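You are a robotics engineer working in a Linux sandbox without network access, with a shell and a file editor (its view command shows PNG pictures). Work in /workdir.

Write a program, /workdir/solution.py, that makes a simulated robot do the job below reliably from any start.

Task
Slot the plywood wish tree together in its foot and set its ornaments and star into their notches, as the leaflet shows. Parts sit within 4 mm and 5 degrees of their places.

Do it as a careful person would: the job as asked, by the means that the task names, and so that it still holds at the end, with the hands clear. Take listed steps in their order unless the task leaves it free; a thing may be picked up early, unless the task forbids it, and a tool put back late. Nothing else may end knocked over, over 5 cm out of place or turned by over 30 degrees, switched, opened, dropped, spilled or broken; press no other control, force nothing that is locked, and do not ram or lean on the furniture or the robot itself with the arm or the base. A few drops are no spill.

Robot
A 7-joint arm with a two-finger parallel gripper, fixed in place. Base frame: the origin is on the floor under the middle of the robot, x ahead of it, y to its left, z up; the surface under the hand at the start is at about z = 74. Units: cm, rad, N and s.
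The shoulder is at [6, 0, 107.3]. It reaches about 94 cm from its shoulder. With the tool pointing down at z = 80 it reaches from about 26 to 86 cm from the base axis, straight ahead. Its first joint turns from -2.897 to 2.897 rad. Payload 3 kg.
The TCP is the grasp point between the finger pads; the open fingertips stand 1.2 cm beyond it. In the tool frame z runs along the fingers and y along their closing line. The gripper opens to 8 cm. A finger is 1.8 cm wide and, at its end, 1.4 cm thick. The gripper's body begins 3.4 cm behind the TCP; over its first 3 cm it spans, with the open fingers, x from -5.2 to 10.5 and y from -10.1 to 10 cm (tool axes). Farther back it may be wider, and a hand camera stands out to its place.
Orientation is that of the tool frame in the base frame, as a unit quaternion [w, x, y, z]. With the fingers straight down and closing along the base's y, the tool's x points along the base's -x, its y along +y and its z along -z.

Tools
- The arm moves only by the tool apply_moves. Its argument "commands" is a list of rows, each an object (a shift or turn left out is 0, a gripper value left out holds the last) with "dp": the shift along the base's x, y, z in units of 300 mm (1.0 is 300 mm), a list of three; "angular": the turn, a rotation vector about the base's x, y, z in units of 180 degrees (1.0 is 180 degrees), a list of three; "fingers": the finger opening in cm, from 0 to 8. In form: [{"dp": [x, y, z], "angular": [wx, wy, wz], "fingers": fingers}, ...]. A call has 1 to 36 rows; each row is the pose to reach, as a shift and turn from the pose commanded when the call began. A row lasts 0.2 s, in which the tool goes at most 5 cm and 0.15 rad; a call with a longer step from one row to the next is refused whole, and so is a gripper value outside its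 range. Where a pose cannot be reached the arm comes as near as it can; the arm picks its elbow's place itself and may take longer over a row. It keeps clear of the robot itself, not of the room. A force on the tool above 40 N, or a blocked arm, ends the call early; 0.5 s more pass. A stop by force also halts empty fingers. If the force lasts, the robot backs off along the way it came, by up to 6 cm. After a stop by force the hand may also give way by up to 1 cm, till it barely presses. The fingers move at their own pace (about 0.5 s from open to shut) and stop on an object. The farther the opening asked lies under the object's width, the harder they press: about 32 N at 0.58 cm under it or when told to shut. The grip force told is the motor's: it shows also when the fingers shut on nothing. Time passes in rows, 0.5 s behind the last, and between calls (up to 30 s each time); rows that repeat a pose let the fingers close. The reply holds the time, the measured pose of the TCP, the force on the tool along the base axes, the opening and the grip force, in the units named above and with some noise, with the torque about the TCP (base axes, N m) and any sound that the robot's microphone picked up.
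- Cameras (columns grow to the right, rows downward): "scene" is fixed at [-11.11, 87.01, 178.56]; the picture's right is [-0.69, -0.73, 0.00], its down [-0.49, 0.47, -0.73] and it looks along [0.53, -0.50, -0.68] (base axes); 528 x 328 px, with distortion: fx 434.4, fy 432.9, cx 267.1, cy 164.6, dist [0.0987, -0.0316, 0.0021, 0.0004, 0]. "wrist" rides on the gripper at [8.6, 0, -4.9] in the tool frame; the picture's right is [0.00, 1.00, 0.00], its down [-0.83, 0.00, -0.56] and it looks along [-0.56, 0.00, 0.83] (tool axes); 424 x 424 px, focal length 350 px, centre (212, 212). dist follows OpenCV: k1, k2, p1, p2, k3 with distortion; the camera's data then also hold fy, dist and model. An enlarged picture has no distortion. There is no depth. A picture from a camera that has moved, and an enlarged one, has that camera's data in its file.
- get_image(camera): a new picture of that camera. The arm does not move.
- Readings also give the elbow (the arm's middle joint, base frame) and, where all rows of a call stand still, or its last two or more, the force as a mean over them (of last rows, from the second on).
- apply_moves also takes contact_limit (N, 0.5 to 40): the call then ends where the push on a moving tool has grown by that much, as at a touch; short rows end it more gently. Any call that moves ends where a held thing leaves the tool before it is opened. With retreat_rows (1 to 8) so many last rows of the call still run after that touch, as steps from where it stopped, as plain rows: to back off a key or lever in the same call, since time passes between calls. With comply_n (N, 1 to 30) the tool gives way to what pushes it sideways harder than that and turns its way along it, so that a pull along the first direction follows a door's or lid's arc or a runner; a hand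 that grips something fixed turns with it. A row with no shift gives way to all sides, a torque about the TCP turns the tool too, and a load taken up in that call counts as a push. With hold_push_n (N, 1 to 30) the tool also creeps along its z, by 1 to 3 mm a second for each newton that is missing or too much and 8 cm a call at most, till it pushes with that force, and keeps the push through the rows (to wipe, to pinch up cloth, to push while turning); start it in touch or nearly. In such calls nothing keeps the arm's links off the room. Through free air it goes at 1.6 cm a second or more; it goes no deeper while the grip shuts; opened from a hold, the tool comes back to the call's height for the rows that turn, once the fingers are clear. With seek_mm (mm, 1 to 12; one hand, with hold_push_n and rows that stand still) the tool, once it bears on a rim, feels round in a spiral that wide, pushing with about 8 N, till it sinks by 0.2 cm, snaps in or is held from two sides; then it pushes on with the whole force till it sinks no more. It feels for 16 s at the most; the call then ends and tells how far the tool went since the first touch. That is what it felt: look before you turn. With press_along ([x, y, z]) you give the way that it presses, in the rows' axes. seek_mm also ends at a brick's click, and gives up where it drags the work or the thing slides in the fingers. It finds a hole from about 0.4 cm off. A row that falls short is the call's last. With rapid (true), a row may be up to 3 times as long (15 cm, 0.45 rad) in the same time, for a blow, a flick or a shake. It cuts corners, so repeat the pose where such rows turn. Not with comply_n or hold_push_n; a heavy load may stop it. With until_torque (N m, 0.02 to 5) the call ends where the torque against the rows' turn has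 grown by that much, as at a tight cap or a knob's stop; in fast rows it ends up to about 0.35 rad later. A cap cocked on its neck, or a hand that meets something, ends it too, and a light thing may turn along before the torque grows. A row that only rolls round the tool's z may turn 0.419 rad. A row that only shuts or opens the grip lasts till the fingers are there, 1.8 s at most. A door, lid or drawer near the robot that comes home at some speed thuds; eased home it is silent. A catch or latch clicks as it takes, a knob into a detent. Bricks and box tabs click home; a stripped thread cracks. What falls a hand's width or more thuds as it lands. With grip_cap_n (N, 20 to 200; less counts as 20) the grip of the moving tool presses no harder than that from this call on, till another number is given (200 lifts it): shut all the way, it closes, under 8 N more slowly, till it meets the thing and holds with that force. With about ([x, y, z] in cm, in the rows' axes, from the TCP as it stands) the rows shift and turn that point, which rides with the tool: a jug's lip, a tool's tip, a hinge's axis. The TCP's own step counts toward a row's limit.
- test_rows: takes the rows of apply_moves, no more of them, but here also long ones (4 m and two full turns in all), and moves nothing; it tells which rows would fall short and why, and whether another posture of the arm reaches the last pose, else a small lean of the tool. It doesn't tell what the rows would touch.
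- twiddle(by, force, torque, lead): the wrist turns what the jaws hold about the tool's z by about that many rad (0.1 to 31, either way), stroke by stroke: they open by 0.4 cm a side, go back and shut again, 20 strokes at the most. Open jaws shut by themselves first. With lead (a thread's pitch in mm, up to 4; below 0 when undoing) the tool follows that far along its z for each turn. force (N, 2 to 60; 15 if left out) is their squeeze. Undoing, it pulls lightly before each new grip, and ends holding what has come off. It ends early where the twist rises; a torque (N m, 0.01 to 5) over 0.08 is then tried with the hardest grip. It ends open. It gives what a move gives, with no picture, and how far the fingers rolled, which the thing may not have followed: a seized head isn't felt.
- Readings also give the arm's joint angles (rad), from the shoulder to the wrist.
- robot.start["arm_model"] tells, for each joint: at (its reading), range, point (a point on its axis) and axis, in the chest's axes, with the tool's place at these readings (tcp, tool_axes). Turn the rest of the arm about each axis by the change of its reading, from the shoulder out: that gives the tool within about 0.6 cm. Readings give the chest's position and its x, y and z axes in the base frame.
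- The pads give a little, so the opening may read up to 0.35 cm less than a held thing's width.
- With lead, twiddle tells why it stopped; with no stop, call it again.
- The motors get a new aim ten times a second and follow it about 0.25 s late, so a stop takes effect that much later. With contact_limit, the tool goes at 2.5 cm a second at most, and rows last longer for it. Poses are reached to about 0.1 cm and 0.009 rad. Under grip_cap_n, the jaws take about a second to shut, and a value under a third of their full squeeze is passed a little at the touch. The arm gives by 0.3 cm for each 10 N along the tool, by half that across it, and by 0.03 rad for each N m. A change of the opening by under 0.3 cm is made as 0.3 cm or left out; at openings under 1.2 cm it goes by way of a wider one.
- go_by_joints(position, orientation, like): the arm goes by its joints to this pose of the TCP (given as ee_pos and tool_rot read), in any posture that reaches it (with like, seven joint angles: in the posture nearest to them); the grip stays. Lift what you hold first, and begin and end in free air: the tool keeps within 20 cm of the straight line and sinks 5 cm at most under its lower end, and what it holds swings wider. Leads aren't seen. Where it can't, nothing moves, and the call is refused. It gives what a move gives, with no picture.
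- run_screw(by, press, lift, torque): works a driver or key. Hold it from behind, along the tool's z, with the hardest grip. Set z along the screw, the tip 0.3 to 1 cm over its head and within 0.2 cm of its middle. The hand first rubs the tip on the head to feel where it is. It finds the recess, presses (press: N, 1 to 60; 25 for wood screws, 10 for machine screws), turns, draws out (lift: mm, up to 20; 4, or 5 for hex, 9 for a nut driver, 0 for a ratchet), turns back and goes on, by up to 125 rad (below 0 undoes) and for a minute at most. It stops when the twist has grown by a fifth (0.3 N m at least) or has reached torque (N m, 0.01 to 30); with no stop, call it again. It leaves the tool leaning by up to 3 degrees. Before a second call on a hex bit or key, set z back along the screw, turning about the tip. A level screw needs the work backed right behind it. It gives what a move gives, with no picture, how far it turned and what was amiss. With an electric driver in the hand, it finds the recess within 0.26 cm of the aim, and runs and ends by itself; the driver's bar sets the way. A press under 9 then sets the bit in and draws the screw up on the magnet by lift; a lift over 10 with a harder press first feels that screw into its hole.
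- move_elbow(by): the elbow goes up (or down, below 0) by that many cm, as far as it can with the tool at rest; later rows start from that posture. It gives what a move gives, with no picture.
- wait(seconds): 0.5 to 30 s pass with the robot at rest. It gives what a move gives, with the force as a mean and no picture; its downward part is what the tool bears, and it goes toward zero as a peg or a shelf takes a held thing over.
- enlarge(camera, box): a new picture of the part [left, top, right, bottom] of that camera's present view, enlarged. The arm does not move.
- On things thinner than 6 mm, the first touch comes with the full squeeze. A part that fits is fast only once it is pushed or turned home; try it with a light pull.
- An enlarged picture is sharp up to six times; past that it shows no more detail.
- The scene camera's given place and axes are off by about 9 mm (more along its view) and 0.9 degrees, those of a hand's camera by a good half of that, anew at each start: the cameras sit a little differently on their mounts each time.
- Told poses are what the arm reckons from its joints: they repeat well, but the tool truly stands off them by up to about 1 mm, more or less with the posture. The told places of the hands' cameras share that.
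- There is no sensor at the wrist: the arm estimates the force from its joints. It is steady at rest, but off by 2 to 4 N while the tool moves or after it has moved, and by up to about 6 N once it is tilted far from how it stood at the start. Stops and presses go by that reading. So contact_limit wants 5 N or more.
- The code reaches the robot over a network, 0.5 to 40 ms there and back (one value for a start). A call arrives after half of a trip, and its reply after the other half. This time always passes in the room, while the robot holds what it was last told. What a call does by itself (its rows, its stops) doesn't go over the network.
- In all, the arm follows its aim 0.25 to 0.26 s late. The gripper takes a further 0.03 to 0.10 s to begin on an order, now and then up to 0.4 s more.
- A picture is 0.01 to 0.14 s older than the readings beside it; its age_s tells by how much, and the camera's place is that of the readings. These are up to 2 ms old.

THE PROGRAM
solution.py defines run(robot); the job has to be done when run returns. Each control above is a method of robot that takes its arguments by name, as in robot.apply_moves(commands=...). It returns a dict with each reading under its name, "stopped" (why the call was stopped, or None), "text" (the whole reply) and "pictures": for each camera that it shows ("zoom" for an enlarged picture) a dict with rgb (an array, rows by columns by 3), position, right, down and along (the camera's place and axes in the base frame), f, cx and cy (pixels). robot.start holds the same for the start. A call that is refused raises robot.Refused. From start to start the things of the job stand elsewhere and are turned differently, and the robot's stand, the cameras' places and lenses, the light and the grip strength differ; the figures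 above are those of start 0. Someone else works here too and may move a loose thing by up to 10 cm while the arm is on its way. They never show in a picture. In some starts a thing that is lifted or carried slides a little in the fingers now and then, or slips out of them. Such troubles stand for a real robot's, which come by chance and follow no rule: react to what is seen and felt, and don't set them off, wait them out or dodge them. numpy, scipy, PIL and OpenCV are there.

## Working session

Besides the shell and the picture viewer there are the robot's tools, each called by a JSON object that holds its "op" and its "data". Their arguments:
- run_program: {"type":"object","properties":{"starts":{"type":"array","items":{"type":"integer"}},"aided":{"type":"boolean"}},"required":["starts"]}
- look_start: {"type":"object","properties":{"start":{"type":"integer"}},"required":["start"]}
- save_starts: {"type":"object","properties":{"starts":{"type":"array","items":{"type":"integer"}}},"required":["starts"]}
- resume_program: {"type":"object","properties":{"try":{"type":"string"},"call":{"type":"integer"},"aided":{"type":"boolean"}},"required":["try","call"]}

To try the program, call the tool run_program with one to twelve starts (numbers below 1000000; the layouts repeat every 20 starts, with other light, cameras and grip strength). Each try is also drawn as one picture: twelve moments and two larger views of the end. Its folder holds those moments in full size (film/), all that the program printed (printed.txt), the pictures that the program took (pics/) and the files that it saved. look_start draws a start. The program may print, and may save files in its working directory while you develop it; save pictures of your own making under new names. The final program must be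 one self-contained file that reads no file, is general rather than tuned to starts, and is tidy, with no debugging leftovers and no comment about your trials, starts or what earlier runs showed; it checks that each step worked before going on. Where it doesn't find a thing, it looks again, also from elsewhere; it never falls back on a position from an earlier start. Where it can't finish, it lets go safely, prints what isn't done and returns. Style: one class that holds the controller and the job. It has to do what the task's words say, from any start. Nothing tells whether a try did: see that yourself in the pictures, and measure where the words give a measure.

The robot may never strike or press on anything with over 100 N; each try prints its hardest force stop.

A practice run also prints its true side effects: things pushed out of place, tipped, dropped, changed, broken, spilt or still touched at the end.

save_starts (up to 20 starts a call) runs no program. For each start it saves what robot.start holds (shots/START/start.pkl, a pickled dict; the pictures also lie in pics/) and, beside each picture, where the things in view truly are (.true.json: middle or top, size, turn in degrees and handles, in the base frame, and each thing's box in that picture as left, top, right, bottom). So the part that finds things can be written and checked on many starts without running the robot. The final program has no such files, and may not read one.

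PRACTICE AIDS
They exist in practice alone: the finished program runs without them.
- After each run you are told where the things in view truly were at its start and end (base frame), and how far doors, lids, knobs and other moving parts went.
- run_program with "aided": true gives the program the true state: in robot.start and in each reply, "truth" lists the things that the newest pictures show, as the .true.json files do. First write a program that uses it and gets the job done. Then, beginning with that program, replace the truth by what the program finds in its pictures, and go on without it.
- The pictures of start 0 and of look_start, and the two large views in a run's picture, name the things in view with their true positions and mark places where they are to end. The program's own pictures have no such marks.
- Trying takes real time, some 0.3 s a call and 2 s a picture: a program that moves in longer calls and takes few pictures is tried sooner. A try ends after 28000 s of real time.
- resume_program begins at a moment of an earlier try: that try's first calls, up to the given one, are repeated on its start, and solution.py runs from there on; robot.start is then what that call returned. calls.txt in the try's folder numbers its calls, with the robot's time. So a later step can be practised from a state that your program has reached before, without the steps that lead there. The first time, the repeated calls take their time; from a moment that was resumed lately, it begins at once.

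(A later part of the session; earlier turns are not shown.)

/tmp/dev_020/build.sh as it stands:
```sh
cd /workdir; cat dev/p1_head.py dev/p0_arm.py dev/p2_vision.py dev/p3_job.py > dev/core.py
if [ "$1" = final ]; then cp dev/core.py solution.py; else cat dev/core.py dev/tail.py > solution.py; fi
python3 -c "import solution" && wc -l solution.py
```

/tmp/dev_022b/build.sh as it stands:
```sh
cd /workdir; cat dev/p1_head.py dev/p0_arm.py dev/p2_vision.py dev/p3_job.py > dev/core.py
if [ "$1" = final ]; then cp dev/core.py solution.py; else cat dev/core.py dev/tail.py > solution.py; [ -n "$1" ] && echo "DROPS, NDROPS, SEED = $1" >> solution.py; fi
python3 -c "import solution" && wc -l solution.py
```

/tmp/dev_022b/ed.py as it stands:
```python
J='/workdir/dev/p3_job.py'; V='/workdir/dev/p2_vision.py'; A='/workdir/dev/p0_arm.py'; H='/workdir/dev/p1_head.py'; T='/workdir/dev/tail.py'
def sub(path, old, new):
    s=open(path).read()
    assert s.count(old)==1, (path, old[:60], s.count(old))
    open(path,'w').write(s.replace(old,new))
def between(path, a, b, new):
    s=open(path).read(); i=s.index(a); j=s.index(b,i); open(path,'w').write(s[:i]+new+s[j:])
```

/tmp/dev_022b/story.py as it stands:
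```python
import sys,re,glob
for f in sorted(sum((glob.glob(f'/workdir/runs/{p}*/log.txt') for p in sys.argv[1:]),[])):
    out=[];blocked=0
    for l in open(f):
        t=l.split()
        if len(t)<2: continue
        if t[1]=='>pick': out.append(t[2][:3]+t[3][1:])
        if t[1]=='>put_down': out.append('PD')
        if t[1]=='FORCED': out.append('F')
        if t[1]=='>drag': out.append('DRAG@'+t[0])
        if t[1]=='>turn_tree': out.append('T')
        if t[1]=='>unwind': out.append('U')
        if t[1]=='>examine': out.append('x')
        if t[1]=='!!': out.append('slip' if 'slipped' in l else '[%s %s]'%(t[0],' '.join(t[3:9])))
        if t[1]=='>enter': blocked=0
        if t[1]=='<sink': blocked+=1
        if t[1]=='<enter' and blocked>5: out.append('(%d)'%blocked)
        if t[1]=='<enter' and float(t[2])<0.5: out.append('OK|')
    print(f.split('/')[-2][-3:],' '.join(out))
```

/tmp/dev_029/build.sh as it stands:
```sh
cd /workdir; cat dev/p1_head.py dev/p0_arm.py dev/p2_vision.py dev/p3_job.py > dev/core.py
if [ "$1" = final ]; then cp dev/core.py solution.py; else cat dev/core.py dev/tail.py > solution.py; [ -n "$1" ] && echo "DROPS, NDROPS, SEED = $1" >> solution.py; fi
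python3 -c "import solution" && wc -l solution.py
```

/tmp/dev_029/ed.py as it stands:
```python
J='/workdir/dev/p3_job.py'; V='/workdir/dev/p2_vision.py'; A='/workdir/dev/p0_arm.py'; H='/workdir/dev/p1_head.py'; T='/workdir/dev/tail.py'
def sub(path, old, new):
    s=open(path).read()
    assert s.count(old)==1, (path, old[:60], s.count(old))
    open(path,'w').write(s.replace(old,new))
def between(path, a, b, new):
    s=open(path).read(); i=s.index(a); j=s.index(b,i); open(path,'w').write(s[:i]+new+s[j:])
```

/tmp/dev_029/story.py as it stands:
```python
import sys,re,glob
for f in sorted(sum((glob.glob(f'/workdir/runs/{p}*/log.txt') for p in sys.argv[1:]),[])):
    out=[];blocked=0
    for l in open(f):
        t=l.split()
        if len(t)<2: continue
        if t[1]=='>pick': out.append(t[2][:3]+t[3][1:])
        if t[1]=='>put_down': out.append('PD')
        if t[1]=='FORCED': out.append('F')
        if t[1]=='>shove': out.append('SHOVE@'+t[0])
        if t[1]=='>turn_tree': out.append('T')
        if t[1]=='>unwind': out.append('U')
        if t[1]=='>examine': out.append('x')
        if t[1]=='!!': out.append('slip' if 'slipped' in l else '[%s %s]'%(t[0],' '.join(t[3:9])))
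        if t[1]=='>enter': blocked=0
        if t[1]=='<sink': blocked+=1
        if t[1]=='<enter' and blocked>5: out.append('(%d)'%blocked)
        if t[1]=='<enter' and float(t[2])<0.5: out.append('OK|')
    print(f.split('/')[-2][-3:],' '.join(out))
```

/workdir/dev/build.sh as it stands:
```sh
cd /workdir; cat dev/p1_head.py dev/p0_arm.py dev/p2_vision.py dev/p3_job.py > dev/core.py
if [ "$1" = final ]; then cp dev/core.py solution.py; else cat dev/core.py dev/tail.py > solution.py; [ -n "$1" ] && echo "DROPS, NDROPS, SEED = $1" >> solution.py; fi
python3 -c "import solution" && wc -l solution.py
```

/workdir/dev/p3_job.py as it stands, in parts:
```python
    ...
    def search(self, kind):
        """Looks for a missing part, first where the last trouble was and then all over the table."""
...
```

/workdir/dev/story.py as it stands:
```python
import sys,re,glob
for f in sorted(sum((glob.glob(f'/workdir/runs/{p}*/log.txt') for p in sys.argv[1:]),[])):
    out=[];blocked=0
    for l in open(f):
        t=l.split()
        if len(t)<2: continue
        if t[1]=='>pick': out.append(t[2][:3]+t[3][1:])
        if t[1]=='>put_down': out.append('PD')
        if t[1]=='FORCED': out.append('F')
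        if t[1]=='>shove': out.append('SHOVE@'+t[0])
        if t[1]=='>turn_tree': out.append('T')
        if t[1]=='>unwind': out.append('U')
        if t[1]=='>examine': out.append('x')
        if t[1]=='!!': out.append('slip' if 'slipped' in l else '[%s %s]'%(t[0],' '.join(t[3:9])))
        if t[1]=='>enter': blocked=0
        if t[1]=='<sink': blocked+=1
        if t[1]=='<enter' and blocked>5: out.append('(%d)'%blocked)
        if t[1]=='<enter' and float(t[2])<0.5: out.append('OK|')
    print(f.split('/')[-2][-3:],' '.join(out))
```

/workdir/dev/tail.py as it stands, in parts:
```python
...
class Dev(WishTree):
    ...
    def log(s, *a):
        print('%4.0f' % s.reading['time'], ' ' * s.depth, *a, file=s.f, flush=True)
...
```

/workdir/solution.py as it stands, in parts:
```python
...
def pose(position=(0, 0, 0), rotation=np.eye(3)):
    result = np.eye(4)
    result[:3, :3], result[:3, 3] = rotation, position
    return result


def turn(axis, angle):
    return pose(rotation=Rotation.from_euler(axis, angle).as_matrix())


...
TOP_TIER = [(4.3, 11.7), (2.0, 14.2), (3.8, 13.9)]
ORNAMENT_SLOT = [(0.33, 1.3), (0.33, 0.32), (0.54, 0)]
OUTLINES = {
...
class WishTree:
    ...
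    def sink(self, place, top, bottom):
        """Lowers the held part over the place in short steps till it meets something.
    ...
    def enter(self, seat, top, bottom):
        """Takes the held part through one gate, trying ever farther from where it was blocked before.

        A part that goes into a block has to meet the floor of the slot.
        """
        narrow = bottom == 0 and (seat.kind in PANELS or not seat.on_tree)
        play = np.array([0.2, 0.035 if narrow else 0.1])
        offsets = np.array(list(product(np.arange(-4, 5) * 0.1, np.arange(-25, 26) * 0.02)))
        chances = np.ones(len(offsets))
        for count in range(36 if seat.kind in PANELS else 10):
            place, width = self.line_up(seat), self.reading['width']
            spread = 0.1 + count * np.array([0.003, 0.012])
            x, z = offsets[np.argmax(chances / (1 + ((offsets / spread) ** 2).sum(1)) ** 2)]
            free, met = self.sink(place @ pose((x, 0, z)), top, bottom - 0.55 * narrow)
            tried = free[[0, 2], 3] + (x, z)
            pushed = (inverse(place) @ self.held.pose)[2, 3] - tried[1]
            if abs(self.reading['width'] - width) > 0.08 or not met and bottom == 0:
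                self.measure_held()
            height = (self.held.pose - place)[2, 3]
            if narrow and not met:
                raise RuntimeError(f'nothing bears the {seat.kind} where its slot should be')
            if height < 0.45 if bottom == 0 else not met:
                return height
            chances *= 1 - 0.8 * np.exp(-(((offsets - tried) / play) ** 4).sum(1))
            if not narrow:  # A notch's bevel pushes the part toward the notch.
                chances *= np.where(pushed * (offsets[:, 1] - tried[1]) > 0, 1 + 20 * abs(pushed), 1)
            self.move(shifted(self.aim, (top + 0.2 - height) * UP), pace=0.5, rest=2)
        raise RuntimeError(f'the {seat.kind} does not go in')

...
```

{"op": "run_program", "data": {"starts": [182,184,186,190,191,192,198,199,196,197,201,207]}}

```text
start 182: the program ran to its end; ended at 1100 s after 695 calls; force stops 0; side effects: none; picture: runs/037_start182/film.png
truly, at the start (base frame, cm): tree foot middle [71.5, 15.3, 75.3], turned 56.0 degrees; light green tree panel middle [68.4, 39.2, 83.1], turned -78.0 degrees; dark green tree panel middle [69.1, -4.6, 84.9], turned -128.0 degrees; ball ornament middle [50.9, 39.3, 76.9], turned -78.0 degrees; bell ornament middle [52.2, 32.8, 76.9], turned -78.0 degrees; parcel ornament middle [53.5, 26.3, 76.9], turned -78.0 degrees; parcel ornament middle [54.0, 12.5, 76.9], turned -89.0 degrees; star ornament middle [54.0, 5.9, 77.4], turned -89.0 degrees; ball ornament middle [54.1, -0.7, 76.9], turned -89.0 degrees; bell ornament middle [54.2, -7.3, 76.9], turned -89.0 degrees; ornament holder middle [54.1, 2.6, 74.8], turned -89.0 degrees; panel holder middle [69.1, -4.6, 75.2], turned -128.0 degrees
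truly, at the end (base frame, cm): tree foot middle [73.2, 13.0, 75.3], turned -135.0 degrees; light green tree panel middle [73.2, 13.0, 83.3], turned 45.0 degrees; dark green tree panel middle [73.2, 13.0, 85.1], turned 134.0 degrees; ball ornament middle [79.6, 19.6, 80.5], turned -45.0 degrees; bell ornament middle [66.8, 19.7, 80.5], turned -136.0 degrees; parcel ornament middle [77.1, 17.0, 86.2], turned -45.0 degrees; parcel ornament middle [69.2, 9.0, 86.2], turned 135.0 degrees; star ornament middle [73.2, 13.0, 94.9], turned -135.0 degrees; ball ornament middle [66.7, 6.5, 80.5], turned 135.0 degrees; bell ornament middle [79.5, 6.4, 80.5], turned -135.0 degrees
setback: the bell slipped out of the fingers
the tree is finished
filled li da be be ba ba pa pa st

start 184: the program ran to its end; ended at 779 s after 553 calls; force stops 0; side effects: none; picture: runs/037_start184/film.png
truly, at the start (base frame, cm): tree foot middle [42.1, 67.0, 75.3], turned 37.0 degrees; light green tree panel middle [29.0, 85.0, 83.1], turned -56.0 degrees; dark green tree panel middle [57.6, 44.8, 84.9], turned -50.0 degrees; ball ornament middle [12.8, 67.3, 76.9], turned -41.0 degrees; bell ornament middle [17.8, 63.0, 76.9], turned -41.0 degrees; parcel ornament middle [22.8, 58.7, 76.9], turned -41.0 degrees; parcel ornament middle [35.7, 42.9, 76.9], turned -64.0 degrees; star ornament middle [38.6, 37.0, 77.4], turned -64.0 degrees; ball ornament middle [41.4, 31.0, 76.9], turned -64.0 degrees; bell ornament middle [44.3, 25.1, 76.9], turned -64.0 degrees; ornament holder middle [40.0, 34.0, 74.8], turned -64.0 degrees
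truly, at the end (base frame, cm): tree foot middle [41.9, 67.0, 75.3], turned 142.0 degrees; light green tree panel middle [41.8, 67.0, 83.3], turned 142.0 degrees; dark green tree panel middle [41.8, 67.0, 85.2], turned 52.0 degrees; ball ornament middle [49.1, 61.4, 80.5], turned 51.0 degrees; bell ornament middle [47.6, 74.2, 80.5], turned 142.0 degrees; parcel ornament middle [46.2, 63.5, 86.2], turned -128.0 degrees; parcel ornament middle [37.4, 70.5, 86.2], turned 51.0 degrees; star ornament middle [41.8, 67.0, 94.9], turned -39.0 degrees; ball ornament middle [34.6, 72.7, 80.5], turned 52.0 degrees; bell ornament middle [36.1, 59.8, 80.5], turned 142.0 degrees
the tree is finished
filled li da be be ba ba pa pa st

start 186: the program ran to its end; ended at 865 s after 618 calls; force stops 0; side effects: none; picture: runs/037_start186/film.png
truly, at the start (base frame, cm): tree foot middle [50.4, 25.8, 75.3], turned -174.0 degrees; light green tree panel middle [66.3, 49.3, 83.1], turned -107.0 degrees; dark green tree panel middle [63.9, 4.2, 84.9], turned -75.0 degrees; ball ornament middle [54.9, 52.7, 76.9], turned -98.0 degrees; bell ornament middle [53.9, 46.2, 76.9], turned -98.0 degrees; parcel ornament middle [52.9, 39.7, 76.9], turned -98.0 degrees; parcel ornament middle [47.8, 10.3, 76.9], turned -94.0 degrees; star ornament middle [47.3, 3.7, 77.4], turned -94.0 degrees; ball ornament middle [46.8, -2.8, 76.9], turned -94.0 degrees; bell ornament middle [46.3, -9.4, 76.9], turned -94.0 degrees; ornament holder middle [47.1, 0.4, 74.8], turned -94.0 degrees; panel holder middle [63.9, 4.2, 75.2], turned -75.0 degrees
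truly, at the end (base frame, cm): tree foot middle [51.4, 25.2, 75.3], turned 127.0 degrees; light green tree panel middle [51.4, 25.3, 83.3], turned -54.0 degrees; dark green tree panel middle [51.4, 25.3, 85.2], turned -143.0 degrees; ball ornament middle [56.8, 17.8, 80.5], turned 36.0 degrees; bell ornament middle [44.1, 19.7, 80.5], turned -54.0 degrees; parcel ornament middle [48.1, 29.8, 86.2], turned -144.0 degrees; parcel ornament middle [54.6, 20.7, 86.2], turned -144.0 degrees; star ornament middle [51.4, 25.3, 94.9], turned -54.0 degrees; ball ornament middle [46.0, 32.7, 80.5], turned 36.0 degrees; bell ornament middle [58.8, 30.8, 80.5], turned -53.0 degrees
the tree is finished
filled li da be be ba ba pa pa st

start 190: the program ran to its end; ended at 902 s after 672 calls; force stops 0; side effects: none; picture: runs/037_start190/film.png
truly, at the start (base frame, cm): tree foot middle [48.3, 61.7, 75.3], turned -42.0 degrees; light green tree panel middle [31.2, 82.0, 83.1], turned -35.0 degrees; dark green tree panel middle [63.9, 42.9, 84.9], turned -9.0 degrees; ball ornament middle [12.4, 66.0, 76.9], turned -24.0 degrees; bell ornament middle [18.4, 63.3, 76.9], turned -24.0 degrees; parcel ornament middle [24.4, 60.6, 76.9], turned -24.0 degrees; parcel ornament middle [36.5, 42.2, 76.9], turned -24.0 degrees; star ornament middle [42.5, 39.4, 77.4], turned -24.0 degrees; ball ornament middle [48.5, 36.7, 76.9], turned -24.0 degrees; bell ornament middle [54.5, 34.0, 76.9], turned -24.0 degrees; ornament holder middle [45.5, 38.1, 74.8], turned -24.0 degrees; ornament holder middle [18.4, 63.3, 74.8], turned -24.0 degrees; panel holder middle [63.9, 42.9, 75.2], turned -9.0 degrees
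truly, at the end (base frame, cm): tree foot middle [48.8, 61.6, 75.3], turned 106.0 degrees; light green tree panel middle [48.8, 61.7, 83.3], turned 106.0 degrees; dark green tree panel middle [48.9, 61.6, 85.1], turned -165.0 degrees; ball ornament middle [46.3, 70.5, 80.5], turned -164.0 degrees; bell ornament middle [57.8, 64.1, 80.5], turned 106.0 degrees; parcel ornament middle [47.3, 67.1, 86.2], turned 16.0 degrees; parcel ornament middle [50.4, 56.3, 86.2], turned -164.0 degrees; star ornament middle [48.9, 61.7, 94.9], turned -74.0 degrees; ball ornament middle [51.4, 52.8, 80.5], turned 16.0 degrees; bell ornament middle [40.0, 59.2, 80.5], turned -75.0 degrees
setback: the bell slipped out of the fingers
setback: the bell slipped out of the fingers
the tree is finished
filled li da be be ba ba pa pa st

start 191: the program ran to its end; ended at 829 s after 591 calls; force stops 0; side effects: none; picture: runs/037_start191/film.png
truly, at the start (base frame, cm): tree foot middle [50.6, 44.8, 75.3], turned 168.0 degrees; light green tree panel middle [62.0, 64.7, 83.1], turned -88.0 degrees; dark green tree panel middle [78.4, 19.0, 84.9], turned -87.0 degrees; ball ornament middle [51.8, 70.5, 76.9], turned -118.0 degrees; bell ornament middle [48.6, 64.7, 76.9], turned -118.0 degrees; parcel ornament middle [45.5, 58.9, 76.9], turned -118.0 degrees; parcel ornament middle [63.6, 31.0, 76.9], turned -117.0 degrees; star ornament middle [60.7, 25.1, 77.4], turned -117.0 degrees; ball ornament middle [57.7, 19.2, 76.9], turned -117.0 degrees; bell ornament middle [54.7, 13.3, 76.9], turned -117.0 degrees; ornament holder middle [48.6, 64.7, 74.8], turned -118.0 degrees; ornament holder middle [59.2, 22.2, 74.8], turned -117.0 degrees; panel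 holder middle [62.0, 64.7, 75.2], turned -88.0 degrees
truly, at the end (base frame, cm): tree foot middle [50.4, 45.1, 75.3], turned 52.0 degrees; light green tree panel middle [50.4, 45.0, 83.3], turned -128.0 degrees; dark green tree panel middle [50.4, 45.1, 85.1], turned 142.0 degrees; ball ornament middle [44.8, 37.7, 80.5], turned 142.0 degrees; bell ornament middle [43.2, 50.7, 80.5], turned 52.0 degrees; parcel ornament middle [47.0, 40.6, 86.2], turned -37.0 degrees; parcel ornament middle [53.8, 49.5, 86.2], turned 142.0 degrees; star ornament middle [50.4, 45.1, 94.9], turned 52.0 degrees; ball ornament middle [56.0, 52.3, 80.5], turned 142.0 degrees; bell ornament middle [57.7, 39.4, 80.5], turned -128.0 degrees
setback: the fingers did not close on the ball as they should
the tree is finished
filled li da be be ba ba pa pa st

start 192: the program ran to its end; ended at 811 s after 579 calls; force stops 0; side effects: none; picture: runs/037_start192/film.png
truly, at the start (base frame, cm): tree foot middle [43.9, 67.3, 75.3], turned 10.0 degrees; light green tree panel middle [25.2, 85.3, 83.1], turned -20.0 degrees; dark green tree panel middle [54.9, 48.0, 84.9], turned -66.0 degrees; ball ornament middle [20.8, 65.5, 76.9], turned -33.0 degrees; bell ornament middle [26.3, 61.9, 76.9], turned -33.0 degrees; parcel ornament middle [31.9, 58.3, 76.9], turned -33.0 degrees; parcel ornament middle [42.0, 44.8, 76.9], turned -64.0 degrees; star ornament middle [44.9, 38.8, 77.4], turned -64.0 degrees; ball ornament middle [47.8, 32.9, 76.9], turned -64.0 degrees; bell ornament middle [50.8, 27.0, 76.9], turned -64.0 degrees; ornament holder middle [26.3, 61.9, 74.8], turned -33.0 degrees; ornament holder middle [46.4, 35.9, 74.8], turned -64.0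 degrees; panel holder middle [54.9, 48.0, 75.2], turned -66.0 degrees
truly, at the end (base frame, cm): tree foot middle [37.9, 75.3, 75.3], turned 131.0 degrees; light green tree panel middle [37.9, 75.3, 83.3], turned 131.0 degrees; dark green tree panel middle [37.9, 75.3, 85.1], turned 41.0 degrees; ball ornament middle [43.9, 68.5, 80.5], turned 41.0 degrees; bell ornament middle [44.9, 81.3, 80.5], turned 130.0 degrees; parcel ornament middle [41.5, 71.2, 86.2], turned -139.0 degrees; parcel ornament middle [34.2, 79.5, 86.2], turned 41.0 degrees; star ornament middle [37.9, 75.3, 94.9], turned 132.0 degrees; ball ornament middle [31.8, 82.2, 80.5], turned 41.0 degrees; bell ornament middle [30.9, 69.4, 80.5], turned 131.0 degrees
setback: the fingertips did not meet the foot
the tree is finished
filled li da be be ba ba pa pa st

start 198: the program ran to its end; ended at 1137 s after 796 calls; force stops 0; side effects: none; picture: runs/037_start198/film.png
truly, at the start (base frame, cm): tree foot middle [69.5, 14.8, 75.3], turned -179.0 degrees; light green tree panel middle [73.6, 40.6, 83.1], turned -66.0 degrees; dark green tree panel middle [78.2, -7.7, 84.9], turned -76.0 degrees; ball ornament middle [51.1, 44.4, 76.9], turned -116.0 degrees; bell ornament middle [48.3, 38.4, 76.9], turned -116.0 degrees; parcel ornament middle [45.5, 32.5, 76.9], turned -116.0 degrees; parcel ornament middle [48.2, 17.5, 76.9], turned -78.0 degrees; star ornament middle [49.6, 11.0, 77.4], turned -78.0 degrees; ball ornament middle [50.9, 4.6, 76.9], turned -78.0 degrees; bell ornament middle [52.2, -1.9, 76.9], turned -78.0 degrees; ornament holder middle [48.3, 38.4, 74.8], turned -116.0 degrees; ornament holder middle [50.2, 7.8, 74.8], turned -78.0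 degrees; panel holder middle [73.6, 40.6, 75.2], turned -66.0 degrees
truly, at the end (base frame, cm): tree foot middle [67.6, 9.4, 75.3], turned -63.0 degrees; light green tree panel middle [67.6, 9.4, 83.3], turned 116.0 degrees; dark green tree panel middle [67.6, 9.4, 85.1], turned 27.0 degrees; ball ornament middle [63.5, 17.7, 80.5], turned -155.0 degrees; bell ornament middle [75.8, 13.5, 80.5], turned 117.0 degrees; parcel ornament middle [70.1, 4.4, 86.2], turned -155.0 degrees; parcel ornament middle [65.1, 14.4, 86.2], turned 26.0 degrees; star ornament middle [67.5, 9.4, 94.9], turned -64.0 degrees; ball ornament middle [71.6, 1.2, 80.5], turned -154.0 degrees; bell ornament middle [59.3, 5.2, 80.5], turned 117.0 degrees; ornament holder middle [50.2, 7.8, 74.8], turned -78.0 degrees
setback: the tree is not where it was
the tree is finished
filled li da be be ba ba pa pa st

start 199: the program ran to its end; ended at 834 s after 597 calls; force stops 0; side effects: none; picture: runs/037_start199/film.png
truly, at the start (base frame, cm): tree foot middle [71.7, 26.1, 75.3], turned 117.0 degrees; light green tree panel middle [72.2, 53.6, 83.1], turned -84.0 degrees; dark green tree panel middle [66.1, 4.0, 84.9], turned -92.0 degrees; ball ornament middle [63.4, 63.0, 76.9], turned -92.0 degrees; bell ornament middle [63.1, 56.4, 76.9], turned -92.0 degrees; parcel ornament middle [62.8, 49.8, 76.9], turned -92.0 degrees; parcel ornament middle [50.2, 22.4, 76.9], turned -86.0 degrees; star ornament middle [50.6, 15.8, 77.4], turned -86.0 degrees; ball ornament middle [51.0, 9.2, 76.9], turned -86.0 degrees; bell ornament middle [51.5, 2.6, 76.9], turned -86.0 degrees; ornament holder middle [63.1, 56.4, 74.8], turned -92.0 degrees
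truly, at the end (base frame, cm): tree foot middle [71.7, 25.8, 75.3], turned 147.0 degrees; light green tree panel middle [71.7, 25.8, 83.3], turned -33.0 degrees; dark green tree panel middle [71.7, 25.8, 85.1], turned -122.0 degrees; ball ornament middle [79.4, 20.7, 80.5], turned 59.0 degrees; bell ornament middle [76.6, 33.6, 80.5], turned 149.0 degrees; parcel ornament middle [76.4, 22.7, 86.2], turned 56.0 degrees; parcel ornament middle [67.1, 28.9, 86.2], turned 57.0 degrees; star ornament middle [71.7, 25.8, 94.9], turned -33.0 degrees; ball ornament middle [64.1, 30.9, 80.5], turned 56.0 degrees; bell ornament middle [66.8, 18.1, 80.5], turned 148.0 degrees; ornament holder middle [50.8, 12.5, 74.8], turned -86.0 degrees
setback: the dark slipped out of the fingers
the tree is finished
filled li da be be ba ba pa pa st

start 196: the program ran to its end; ended at 1090 s after 727 calls; force stops 0; side effects: none; picture: runs/037_start196/film.png
truly, at the start (base frame, cm): tree foot middle [64.8, 9.6, 75.3], turned 178.0 degrees; light green tree panel middle [64.2, 41.9, 83.1], turned -122.0 degrees; dark green tree panel middle [80.8, -12.9, 84.9], turned -91.0 degrees; ball ornament middle [42.8, 34.4, 76.9], turned -97.0 degrees; bell ornament middle [42.0, 27.9, 76.9], turned -97.0 degrees; parcel ornament middle [41.1, 21.3, 76.9], turned -97.0 degrees; parcel ornament middle [51.8, 9.4, 76.9], turned -106.0 degrees; star ornament middle [50.0, 3.0, 77.4], turned -106.0 degrees; ball ornament middle [48.2, -3.4, 76.9], turned -106.0 degrees; bell ornament middle [46.4, -9.7, 76.9], turned -106.0 degrees; ornament holder middle [49.1, -0.2, 74.8], turned -106.0 degrees; ornament holder middle [42.0, 27.9, 74.8], turned -97.0 degrees
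truly, at the end (base frame, cm): tree foot middle [66.3, 9.7, 75.3], turned 22.0 degrees; light green tree panel middle [66.3, 9.7, 83.3], turned -158.0 degrees; dark green tree panel middle [66.3, 9.7, 85.1], turned 112.0 degrees; ball ornament middle [74.7, 13.2, 80.5], turned -68.0 degrees; bell ornament middle [62.9, 18.2, 80.5], turned 22.0 degrees; parcel ornament middle [61.1, 7.6, 86.2], turned 112.0 degrees; parcel ornament middle [71.4, 11.8, 86.2], turned 112.0 degrees; star ornament middle [66.3, 9.7, 94.9], turned 22.0 degrees; ball ornament middle [57.8, 6.1, 80.5], turned -68.0 degrees; ornament holder middle [49.1, -0.2, 74.8], turned -106.0 degrees
setback: the ball slipped out of the fingers
setback: the bell does not sit in its place
the tree is finished
filled li da be be ba ba pa pa st

start 197: the program ran to its end; ended at 1393 s after 1047 calls; force stops 0; side effects: none; picture: runs/037_start197/film.png
truly, at the start (base frame, cm): tree foot middle [69.0, 28.7, 75.3], turned -86.0 degrees; light green tree panel middle [64.7, 51.1, 83.1], turned -122.0 degrees; dark green tree panel middle [68.7, -0.5, 84.9], turned -89.0 degrees; ball ornament middle [44.1, 50.2, 76.9], turned -85.0 degrees; bell ornament middle [44.6, 43.6, 76.9], turned -85.0 degrees; parcel ornament middle [45.2, 37.1, 76.9], turned -85.0 degrees; parcel ornament middle [41.9, 21.2, 76.9], turned -95.0 degrees; star ornament middle [41.3, 14.7, 77.4], turned -95.0 degrees; ball ornament middle [40.7, 8.1, 76.9], turned -95.0 degrees; bell ornament middle [40.1, 1.5, 76.9], turned -95.0 degrees; ornament holder middle [41.0, 11.4, 74.8], turned -95.0 degrees; ornament holder middle [44.6, 43.6, 74.8], turned -85.0 degrees; panel holder middle [64.7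, 51.1, 75.2], turned -122.0 degrees; panel holder middle [68.7, -0.5, 75.2], turned -89.0 degrees
truly, at the end (base frame, cm): tree foot middle [64.9, 28.4, 75.3], turned 30.0 degrees; light green tree panel middle [64.9, 28.4, 83.3], turned 30.0 degrees; dark green tree panel middle [64.9, 28.4, 85.2], turned 120.0 degrees; ball ornament middle [72.8, 33.0, 80.5], turned -59.0 degrees; parcel ornament middle [60.1, 25.6, 86.2], turned 120.0 degrees; parcel ornament middle [69.6, 31.2, 86.2], turned -60.0 degrees; star ornament middle [64.8, 28.4, 94.9], turned -150.0 degrees; ball ornament middle [56.9, 23.8, 80.5], turned 121.0 degrees; bell ornament middle [60.3, 36.4, 80.6], turned 30.0 degrees; ornament holder middle [41.0, 11.4, 74.8], turned -95.0 degrees
setback: the dark does not go in
the tree is finished
filled li da be be ba ba pa pa st

start 201: the program ran to its end; ended at 936 s after 695 calls; force stops 0; side effects: none; picture: runs/037_start201/film.png
truly, at the start (base frame, cm): tree foot middle [52.7, 23.5, 75.3], turned 82.0 degrees; light green tree panel middle [72.8, 51.0, 83.1], turned -116.0 degrees; dark green tree panel middle [65.9, 8.3, 84.9], turned -88.0 degrees; ball ornament middle [59.7, 56.3, 76.9], turned -94.0 degrees; bell ornament middle [59.3, 49.8, 76.9], turned -94.0 degrees; parcel ornament middle [58.9, 43.2, 76.9], turned -94.0 degrees; parcel ornament middle [55.1, 9.3, 76.9], turned -99.0 degrees; star ornament middle [54.1, 2.8, 77.4], turned -99.0 degrees; ball ornament middle [53.0, -3.8, 76.9], turned -99.0 degrees; bell ornament middle [52.0, -10.3, 76.9], turned -99.0 degrees; ornament holder middle [53.6, -0.5, 74.8], turned -99.0 degrees; panel holder middle [65.9, 8.3, 75.2], turned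 -88.0 degrees; ornament holder middle [59.3, 49.8, 74.8], turned -94.0 degrees
truly, at the end (base frame, cm): tree foot middle [53.3, 24.8, 75.3], turned -22.0 degrees; light green tree panel middle [53.4, 24.7, 83.3], turned -22.0 degrees; dark green tree panel middle [53.4, 24.8, 85.2], turned -112.0 degrees; ball ornament middle [44.9, 28.2, 80.5], turned -113.0 degrees; bell ornament middle [49.9, 16.2, 80.5], turned -22.0 degrees; parcel ornament middle [48.3, 26.9, 86.2], turned -112.0 degrees; parcel ornament middle [58.6, 22.6, 86.2], turned -112.0 degrees; star ornament middle [53.3, 24.7, 94.9], turned -22.0 degrees; ball ornament middle [61.9, 21.3, 80.5], turned -112.0 degrees; bell ornament middle [56.8, 33.3, 80.5], turned -22.0 degrees
the tree is finished
filled li da be be ba ba pa pa st

start 207: the program ran to its end; ended at 1016 s after 759 calls; force stops 1, the hardest at 40 N; side effects: none; picture: runs/037_start207/film.png
truly, at the start (base frame, cm): tree foot middle [71.9, 33.2, 75.3], turned -85.0 degrees; light green tree panel middle [69.6, 58.3, 83.1], turned -71.0 degrees; dark green tree panel middle [70.6, -0.4, 84.9], turned -96.0 degrees; ball ornament middle [57.1, 56.7, 76.9], turned -89.0 degrees; bell ornament middle [57.2, 50.1, 76.9], turned -89.0 degrees; parcel ornament middle [57.3, 43.5, 76.9], turned -89.0 degrees; parcel ornament middle [41.6, 28.1, 76.9], turned -70.0 degrees; star ornament middle [43.8, 21.8, 77.4], turned -70.0 degrees; ball ornament middle [46.0, 15.6, 76.9], turned -70.0 degrees; bell ornament middle [48.2, 9.4, 76.9], turned -70.0 degrees; ornament holder middle [44.9, 18.7, 74.8], turned -70.0 degrees
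truly, at the end (base frame, cm): tree foot middle [70.4, 33.3, 75.3], turned 122.0 degrees; light green tree panel middle [70.3, 33.3, 83.3], turned 122.0 degrees; dark green tree panel middle [70.4, 33.3, 85.2], turned -148.0 degrees; ball ornament middle [65.4, 41.1, 80.5], turned -147.0 degrees; bell ornament middle [78.2, 38.1, 80.6], turned 122.0 degrees; parcel ornament middle [67.4, 38.1, 86.2], turned -148.0 degrees; parcel ornament middle [73.3, 28.6, 86.2], turned -148.0 degrees; star ornament middle [70.3, 33.4, 94.9], turned -58.0 degrees; ball ornament middle [75.2, 25.6, 80.5], turned -148.0 degrees; bell ornament middle [62.6, 28.5, 80.6], turned -59.0 degrees; ornament holder middle [44.8, 18.7, 74.8], turned -70.0 degrees
setback: the bell slipped out of the fingers
setback: the bell slipped out of the fingers
the tree is finished
filled li da be be ba ba pa pa st
```

```bash
cd /workdir && python3 dev/story.py 037 | cut -c1-330; echo; awk '/>pick dark/{f=1} f' runs/037_start197/log.txt | grep "<sink\|>enter\|!!\|>pick\|put_down\|fit " | sed 's/  */ /g' | cut -c1-90 | head -70
```

```text
182 lig7.5/10 OK| dar2.2/-0 OK| bel0.8/18 slip x bel0.8/18 OK| bal4.2/36 OK| U T x bel0.8/90 PD x bal1.0/18 OK| T bel0.8/50 OK| U par3.4/18 OK| T T par3.4/25 OK| sta5.7/-0 OK|
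184 lig7.5/36 OK| U dar2.2/10 OK| bel0.8/18 OK| bal1.0/18 OK| T bel0.8/18 OK| bal1.0/18 OK| par3.4/25 OK| T par3.4/25 OK| sta5.7/-0 OK|
186 lig7.5/10 OK| dar2.2/-0 OK| bel0.8/18 OK| U bal4.2/36 OK| T bel0.8/18 OK| bal1.0/18 OK| par3.4/18 OK| T par3.4/18 OK| sta5.7/-0 OK|
190 lig7.5/20 OK| dar2.2/-0 (9) OK| bel0.8/18 OK| bal1.0/18 OK| T bel0.8/18 slip x bel4.5/90 PD slip x bal1.0/18 OK| T bel0.8/50 U OK| par3.4/25 OK| T par3.4/25 OK| sta5.7/-0 OK|
191 lig7.5/28 OK| dar2.2/-0 OK| bel0.8/18 OK| bal1.0/18 OK| bal1.0/18 [350 the fingers did not close on] x bal1.0/18 OK| T bel0.8/18 OK| par3.4/25 OK| T par3.4/18 OK| U sta5.7/10 OK|
192 [63 the fingertips did not meet the] lig7.5/28 OK| dar2.2/20 OK| bel0.8/18 OK| bal1.0/18 OK| T T T T T T T T T bel0.8/18 OK| bal1.0/18 OK| par3.4/25 OK| T par3.4/18 OK| sta5.7/10 OK|
196 lig7.5/10 OK| dar2.2/-0 OK| bel0.8/18 OK| T bal1.0/18 OK| U bal1.0/18 slip x T bel0.8/18 OK| [566 the bell does not sit in] bel0.8/18 OK| bal4.2/50 OK| U par3.4/25 OK| T par3.4/18 OK| sta5.7/-0 OK|
197 x lig7.5/10 OK| dar2.2/-0 [551 the dark does not go in] PD OK| dar2.2/10 OK| bal4.2/36 OK| T bel0.8/18 OK| bel0.8/18 OK| T bal1.0/18 OK| par3.4/25 OK| T par3.4/18 OK| sta5.7/10 OK|
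198 lig7.5/10 [106 the tree is not where it] PD (14) OK| lig7.5/20 OK| dar2.2/-0 (9) OK| bel0.8/18 OK| bal1.0/18 OK| T bel0.8/18 OK| T bal1.0/18 OK| U par3.4/25 OK| T par3.4/18 OK| sta5.7/-0 OK|
199 lig7.5/20 OK| dar2.2/-0 slip x dar2.2/90 OK| bal4.2/36 OK| bal1.0/18 OK| T bel0.8/18 OK| bel0.8/18 OK| par3.4/18 OK| T par3.4/25 OK| sta5.7/-0 OK|
201 x lig7.5/36 (12) OK| dar2.2/-0 (8) OK| bel0.8/18 OK| bal4.2/36 OK| T bel0.8/18 OK| U bal1.0/18 OK| par3.4/18 OK| T par3.4/25 OK| U sta5.7/-0 OK|
207 lig7.5/28 OK| dar2.2/-0 OK| bel0.8/18 OK| bal4.2/36 OK| T bel0.8/18 slip x bel4.2/146 PD x bal1.0/18 OK| T bel0.8/50 U slip x SHOVE@661 x bel0.8/50 OK| par3.4/25 OK| T par3.4/25 OK| sta5.7/-0 OK|

 130 >pick dark w2.2/-0 
 151 >enter dark 17.90 15.90
 162 <sink x -0.01 z 0.04 yaw 0.003 h 15.98 aim [0. 0.]
 165 >enter dark 10.50 8.50
 174 <sink x 0.09 z 0.03 yaw -0.006 h 8.55 aim [0. 0.]
 176 >enter dark 8.70 6.70
 176 fit foot+ v36 0.71 [68.91 28.7 75.32] d0.02 r0.1
 185 <sink x -0.07 z 0.01 yaw 0.004 h 6.74 aim [0. 0.]
 188 >enter dark 2.90 0.00
 188 fit foot+ v38 0.69 [68.91 28.71 75.3 ] d0.01 r0.1
 196 <sink x 0.01 z 0.01 yaw -0.005 h 1.57 aim [0. 0.]
 198 fit foot+ v40 0.67 [68.9 28.69 75.27] d0.05 r0.1
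 206 <sink x -0.02 z -0.06 yaw 0.004 h 1.60 aim [ 0. -0.04]
 208 fit foot+ v42 0.68 [68.91 28.71 75.3 ] d0.02 r0.0
 216 <sink x -0.00 z -0.03 yaw -0.004 h 1.60 aim [ 0. -0.04]
 218 fit foot+ v44 0.68 [68.85 28.74 75.28] d0.07 r0.1
 226 <sink x -0.01 z 0.05 yaw 0.004 h 1.60 aim [-0. 0.06]
 236 <sink x -0.01 z 0.00 yaw -0.004 h 1.57 aim [-0. 0.06]
 238 fit foot+ v48 0.71 [68.77 28.7 75.29] d0.04 r0.1
 245 <sink x 0.01 z 0.00 yaw -0.003 h 1.60 aim [ 0. -0.04]
 255 <sink x 0.05 z 0.04 yaw -0.002 h 1.59 aim [ 0. -0.14]
 265 <sink x 0.03 z 0.06 yaw -0.002 h 1.59 aim [-0. -0.16]
 267 fit foot+ v54 0.69 [68.53 28.74 75.29] d0.11 r0.1
 275 <sink x -0.01 z -0.02 yaw 0.003 h 1.60 aim [-0. -0.16]
 277 fit foot+ v56 0.72 [68.44 28.54 75.28] d0.22 r0.0
 277 fit foot+ v56 0.64 [68.45 28.54 75.28] d0.22 r0.1
 286 <sink x -0.02 z -0.01 yaw -0.003 h 1.61 aim [0. 0.16]
 288 fit foot+ v58 0.67 [68.33 28.68 75.29] d0.18 r0.2
 296 <sink x 0.01 z 0.02 yaw -0.000 h 1.59 aim [-0. 0.2]
 298 fit foot+ v60 0.71 [68.26 28.67 75.29] d0.07 r0.1
 307 <sink x -0.01 z -0.00 yaw -0.002 h 1.59 aim [-0. -0.14]
 317 <sink x -0.00 z -0.02 yaw -0.000 h 1.58 aim [ 0. -0.22]
 319 fit foot+ v64 0.69 [68.05 28.68 75.29] d0.08 r0.0
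 327 <sink x 0.02 z 0.01 yaw -0.001 h 1.60 aim [0. 0.18]
 337 <sink x 0.01 z 0.04 yaw -0.000 h 1.58 aim [-0. 0.26]
 339 fit foot+ v68 0.66 [67.83 28.62 75.29] d0.14 r0.1
 348 <sink x 0.01 z -0.02 yaw 0.000 h 1.59 aim [0. 0.04]
 358 <sink x 0.00 z -0.01 yaw 0.000 h 1.59 aim [ 0. -0.3]
 360 fit foot+ v72 0.61 [67.71 28.47 75.29] d0.13 r0.1
 368 <sink x 0.01 z -0.03 yaw -0.002 h 1.60 aim [-0. 0.26]
 370 fit foot+ v74 0.65 [67.58 28.57 75.28] d0.16 r0.1
 378 <sink x 0.00 z -0.01 yaw 0.000 h 1.59 aim [0. 0.36]
 380 fit foot+ v76 0.71 [67.48 28.55 75.28] d0.10 r0.1
 380 fit foot+ v76 0.63 [67.49 28.55 75.28] d0.10 r0.1
 389 <sink x 0.02 z -0.00 yaw -0.002 h 1.58 aim [-0. -0.36]
 391 fit foot+ v78 0.68 [67.35 28.57 75.3 ] d0.13 r0.0
 400 <sink x -0.04 z 0.00 yaw 0.001 h 1.58 aim [-0. 0.4]
 402 fit foot+ v80 0.70 [67.25 28.52 75.29] d0.11 r0.1
 410 <sink x 0.01 z 0.01 yaw 0.001 h 1.56 aim [ 0. -0.42]
 421 <sink x -0.00 z 0.00 yaw -0.001 h 1.58 aim [0. 0.26]
 423 fit foot+ v84 0.72 [67.05 28.5 75.29] d0.13 r0.2
 431 <sink x -0.01 z 0.02 yaw 0.002 h 1.59 aim [0. 0.46]
 433 fit foot+ v86 0.65 [66.93 28.43 75.31] d0.14 r0.1
 442 <sink x -0.00 z 0.01 yaw 0.000 h 1.58 aim [ 0. -0.46]
 444 fit foot+ v88 0.70 [66.77 28.51 75.29] d0.18 r0.0
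 452 <sink x 0.01 z 0.02 yaw -0.000 h 1.57 aim [-0. -0.2]
 454 fit foot+ v90 0.70 [66.65 28.48 75.29] d0.12 r0.1
 462 <sink x 0.03 z 0.03 yaw 0.001 h 1.58 aim [ 0. -0.5]
 464 fit foot+ v92 0.70 [66.52 28.52 75.3 ] d0.14 r0.2
 470 <sink x 0.01 z 0.04 yaw -0.003 h 1.60 aim [ 0. -0.28]
 472 fit foot+ v94 0.66 [66.3 28.56 75.29] d0.22 r0.0
 480 <sink x 0.01 z -0.02 yaw -0.002 h 1.60 aim [0. 0.44]
 482 fit foot+ v96 0.79 [66.16 28.23 75.3 ] d0.36 r0.1
 482 fit foot+ v96 0.75 [66.16 28.23 75.3 ] d0.36 r0.1
 482 fit foot+ v96 0.61 [66.16 28.23 75.3 ] d0.36 r0.1
 490 <sink x -0.00 z -0.03 yaw -0.001 h 1.56 aim [0.2 0.06]
 492 fit foot+ v98 0.59 [66.16 28.24 75.3 ] d0.01 r0.0
 500 <sink x -0.03 z -0.02 yaw -0.001 h 1.57 aim [0.2 0.14]
 502 fit foot+ v100 0.60 [66.15 28.23 75.3 ] d0.02 r0.0
 510 <sink x 0.01 z -0.03 yaw -0.001 h 1.60 aim [-0.2 -0.04]
```

```bash
cd /workdir && cat > /tmp/dk.py <<'E'
import glob,re,sys
for kind in ('dark','light'):
  print(kind)
  for f in sorted(sum((glob.glob(f'runs/{p}*/log.txt') for p in sys.argv[1:]),[])):
    on=False; out=[]
    for l in open(f):
        if f'>enter {kind} 2.90' in l: on=True; seq=[]
        elif on and '<sink' in l:
            z=float(re.search(r' z (\S+)',l).group(1)); a=re.search(r'aim \[(.*)\]',l).group(1).split(); seq.append(z+float(a[1]))
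        elif on and ('<enter' in l or '!!' in l):
            on=False; out.append((len(seq),round(seq[-1],2) if seq else None,'!!' in l))
    print(f.split('/')[1][-3:],' '.join('%d:%s%s'%(n,z,'X'*x) for n,z,x in out),end=' | ')
  print()
E
python3 /tmp/dk.py 034 036 037
```

```text
dark
138 1:0.02 | 139 1:-0.14 | 140 2:-0.06 | 141  | 142 2:0.03 | 143 2:-0.07 | 144 4:-0.05 | 145 1:-0.05 | 146 1:-0.03 | 150 1:0.04 | 151 2:-0.06 | 152 1:-0.02 | 160 1:-0.04 | 161 3:0.09 | 163 1:0.0 | 165 1:-0.01 | 167 4:0.11 | 168 14:0.21 | 169 1:0.0 | 173 2:0.01 | 174 2:-0.02 | 175 8:-0.07 | 176 1:-0.01 | 177 1:0.01 | 182 4:-0.04 | 184 3:-0.08 | 186 1:0.04 | 190 9:-0.09 | 191 1:-0.01 | 192 1:-0.05 | 196 1:0.01 | 197 36:0.06X 1:0.01 1:0.01 | 198 9:-0.16 | 199 2:-0.04 | 201 8:-0.15 | 207 1:0.0 | 
light
138 7:-0.1 | 139 1:-0.02 | 140 1:0.0 | 141  | 142 1:-0.03 | 143 3:-0.02 | 144 9:-0.22 | 145 3:0.04 | 146 2:-0.06 | 150 1:-0.01 | 151 1:-0.06 | 152 11:-0.12 | 160 4:-0.09 | 161 1:-0.06 | 163 4:0.06 | 165 3:-0.05 | 167 1:0.01 | 168 2:0.06 | 169 1:0.0 | 173 1:0.03 | 174 1:-0.02 | 175 1:0.01 | 176 1:-0.06 | 177 3:0.0 | 182 1:-0.02 | 184 1:-0.04 | 186 5:0.1 | 190 2:-0.05 | 191 2:0.03 | 192 1:0.02 | 196 4:0.07 | 197 2:0.05 | 198 14:-0.08 2:0.02 | 199 2:-0.03 | 201 12:-0.23 | 207 3:-0.04 | 
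```

```bash
cd /workdir && cp -r dev /tmp/dev_037 && cat > /tmp/e.py <<'E'
from ed import *
sub(J,'''        A part that goes into a block has to meet the floor of the slot.
        """
''','''        A part that goes into a block has to meet the floor of the slot. A panel that straddles the other
        would drag the tree if it were shifted, so it is leant about where they cross.
        """
''')
sub(J,'''            free, met = self.sink(place @ pose((x, 0, z)), top, bottom - 0.55 * narrow)
''','''            lean = turn('x', -z / CROSSING if narrow and len(seat.gates) > 1 else 0)
            free, met = self.sink(place @ pose((x, 0, z)) @ lean, top, bottom - 0.55 * narrow)
''')
sub(H,'''ORNAMENT_SLOT = [''','''CROSSING = 12.0  # The height about which the panels' slots embrace each other.
ORNAMENT_SLOT = [''')
E
PYTHONPATH=dev python3 /tmp/e.py && sh dev/build.sh && echo "STEPS[:] = STEPS[:2]" >> solution.py
```

```text
1890 solution.py
```

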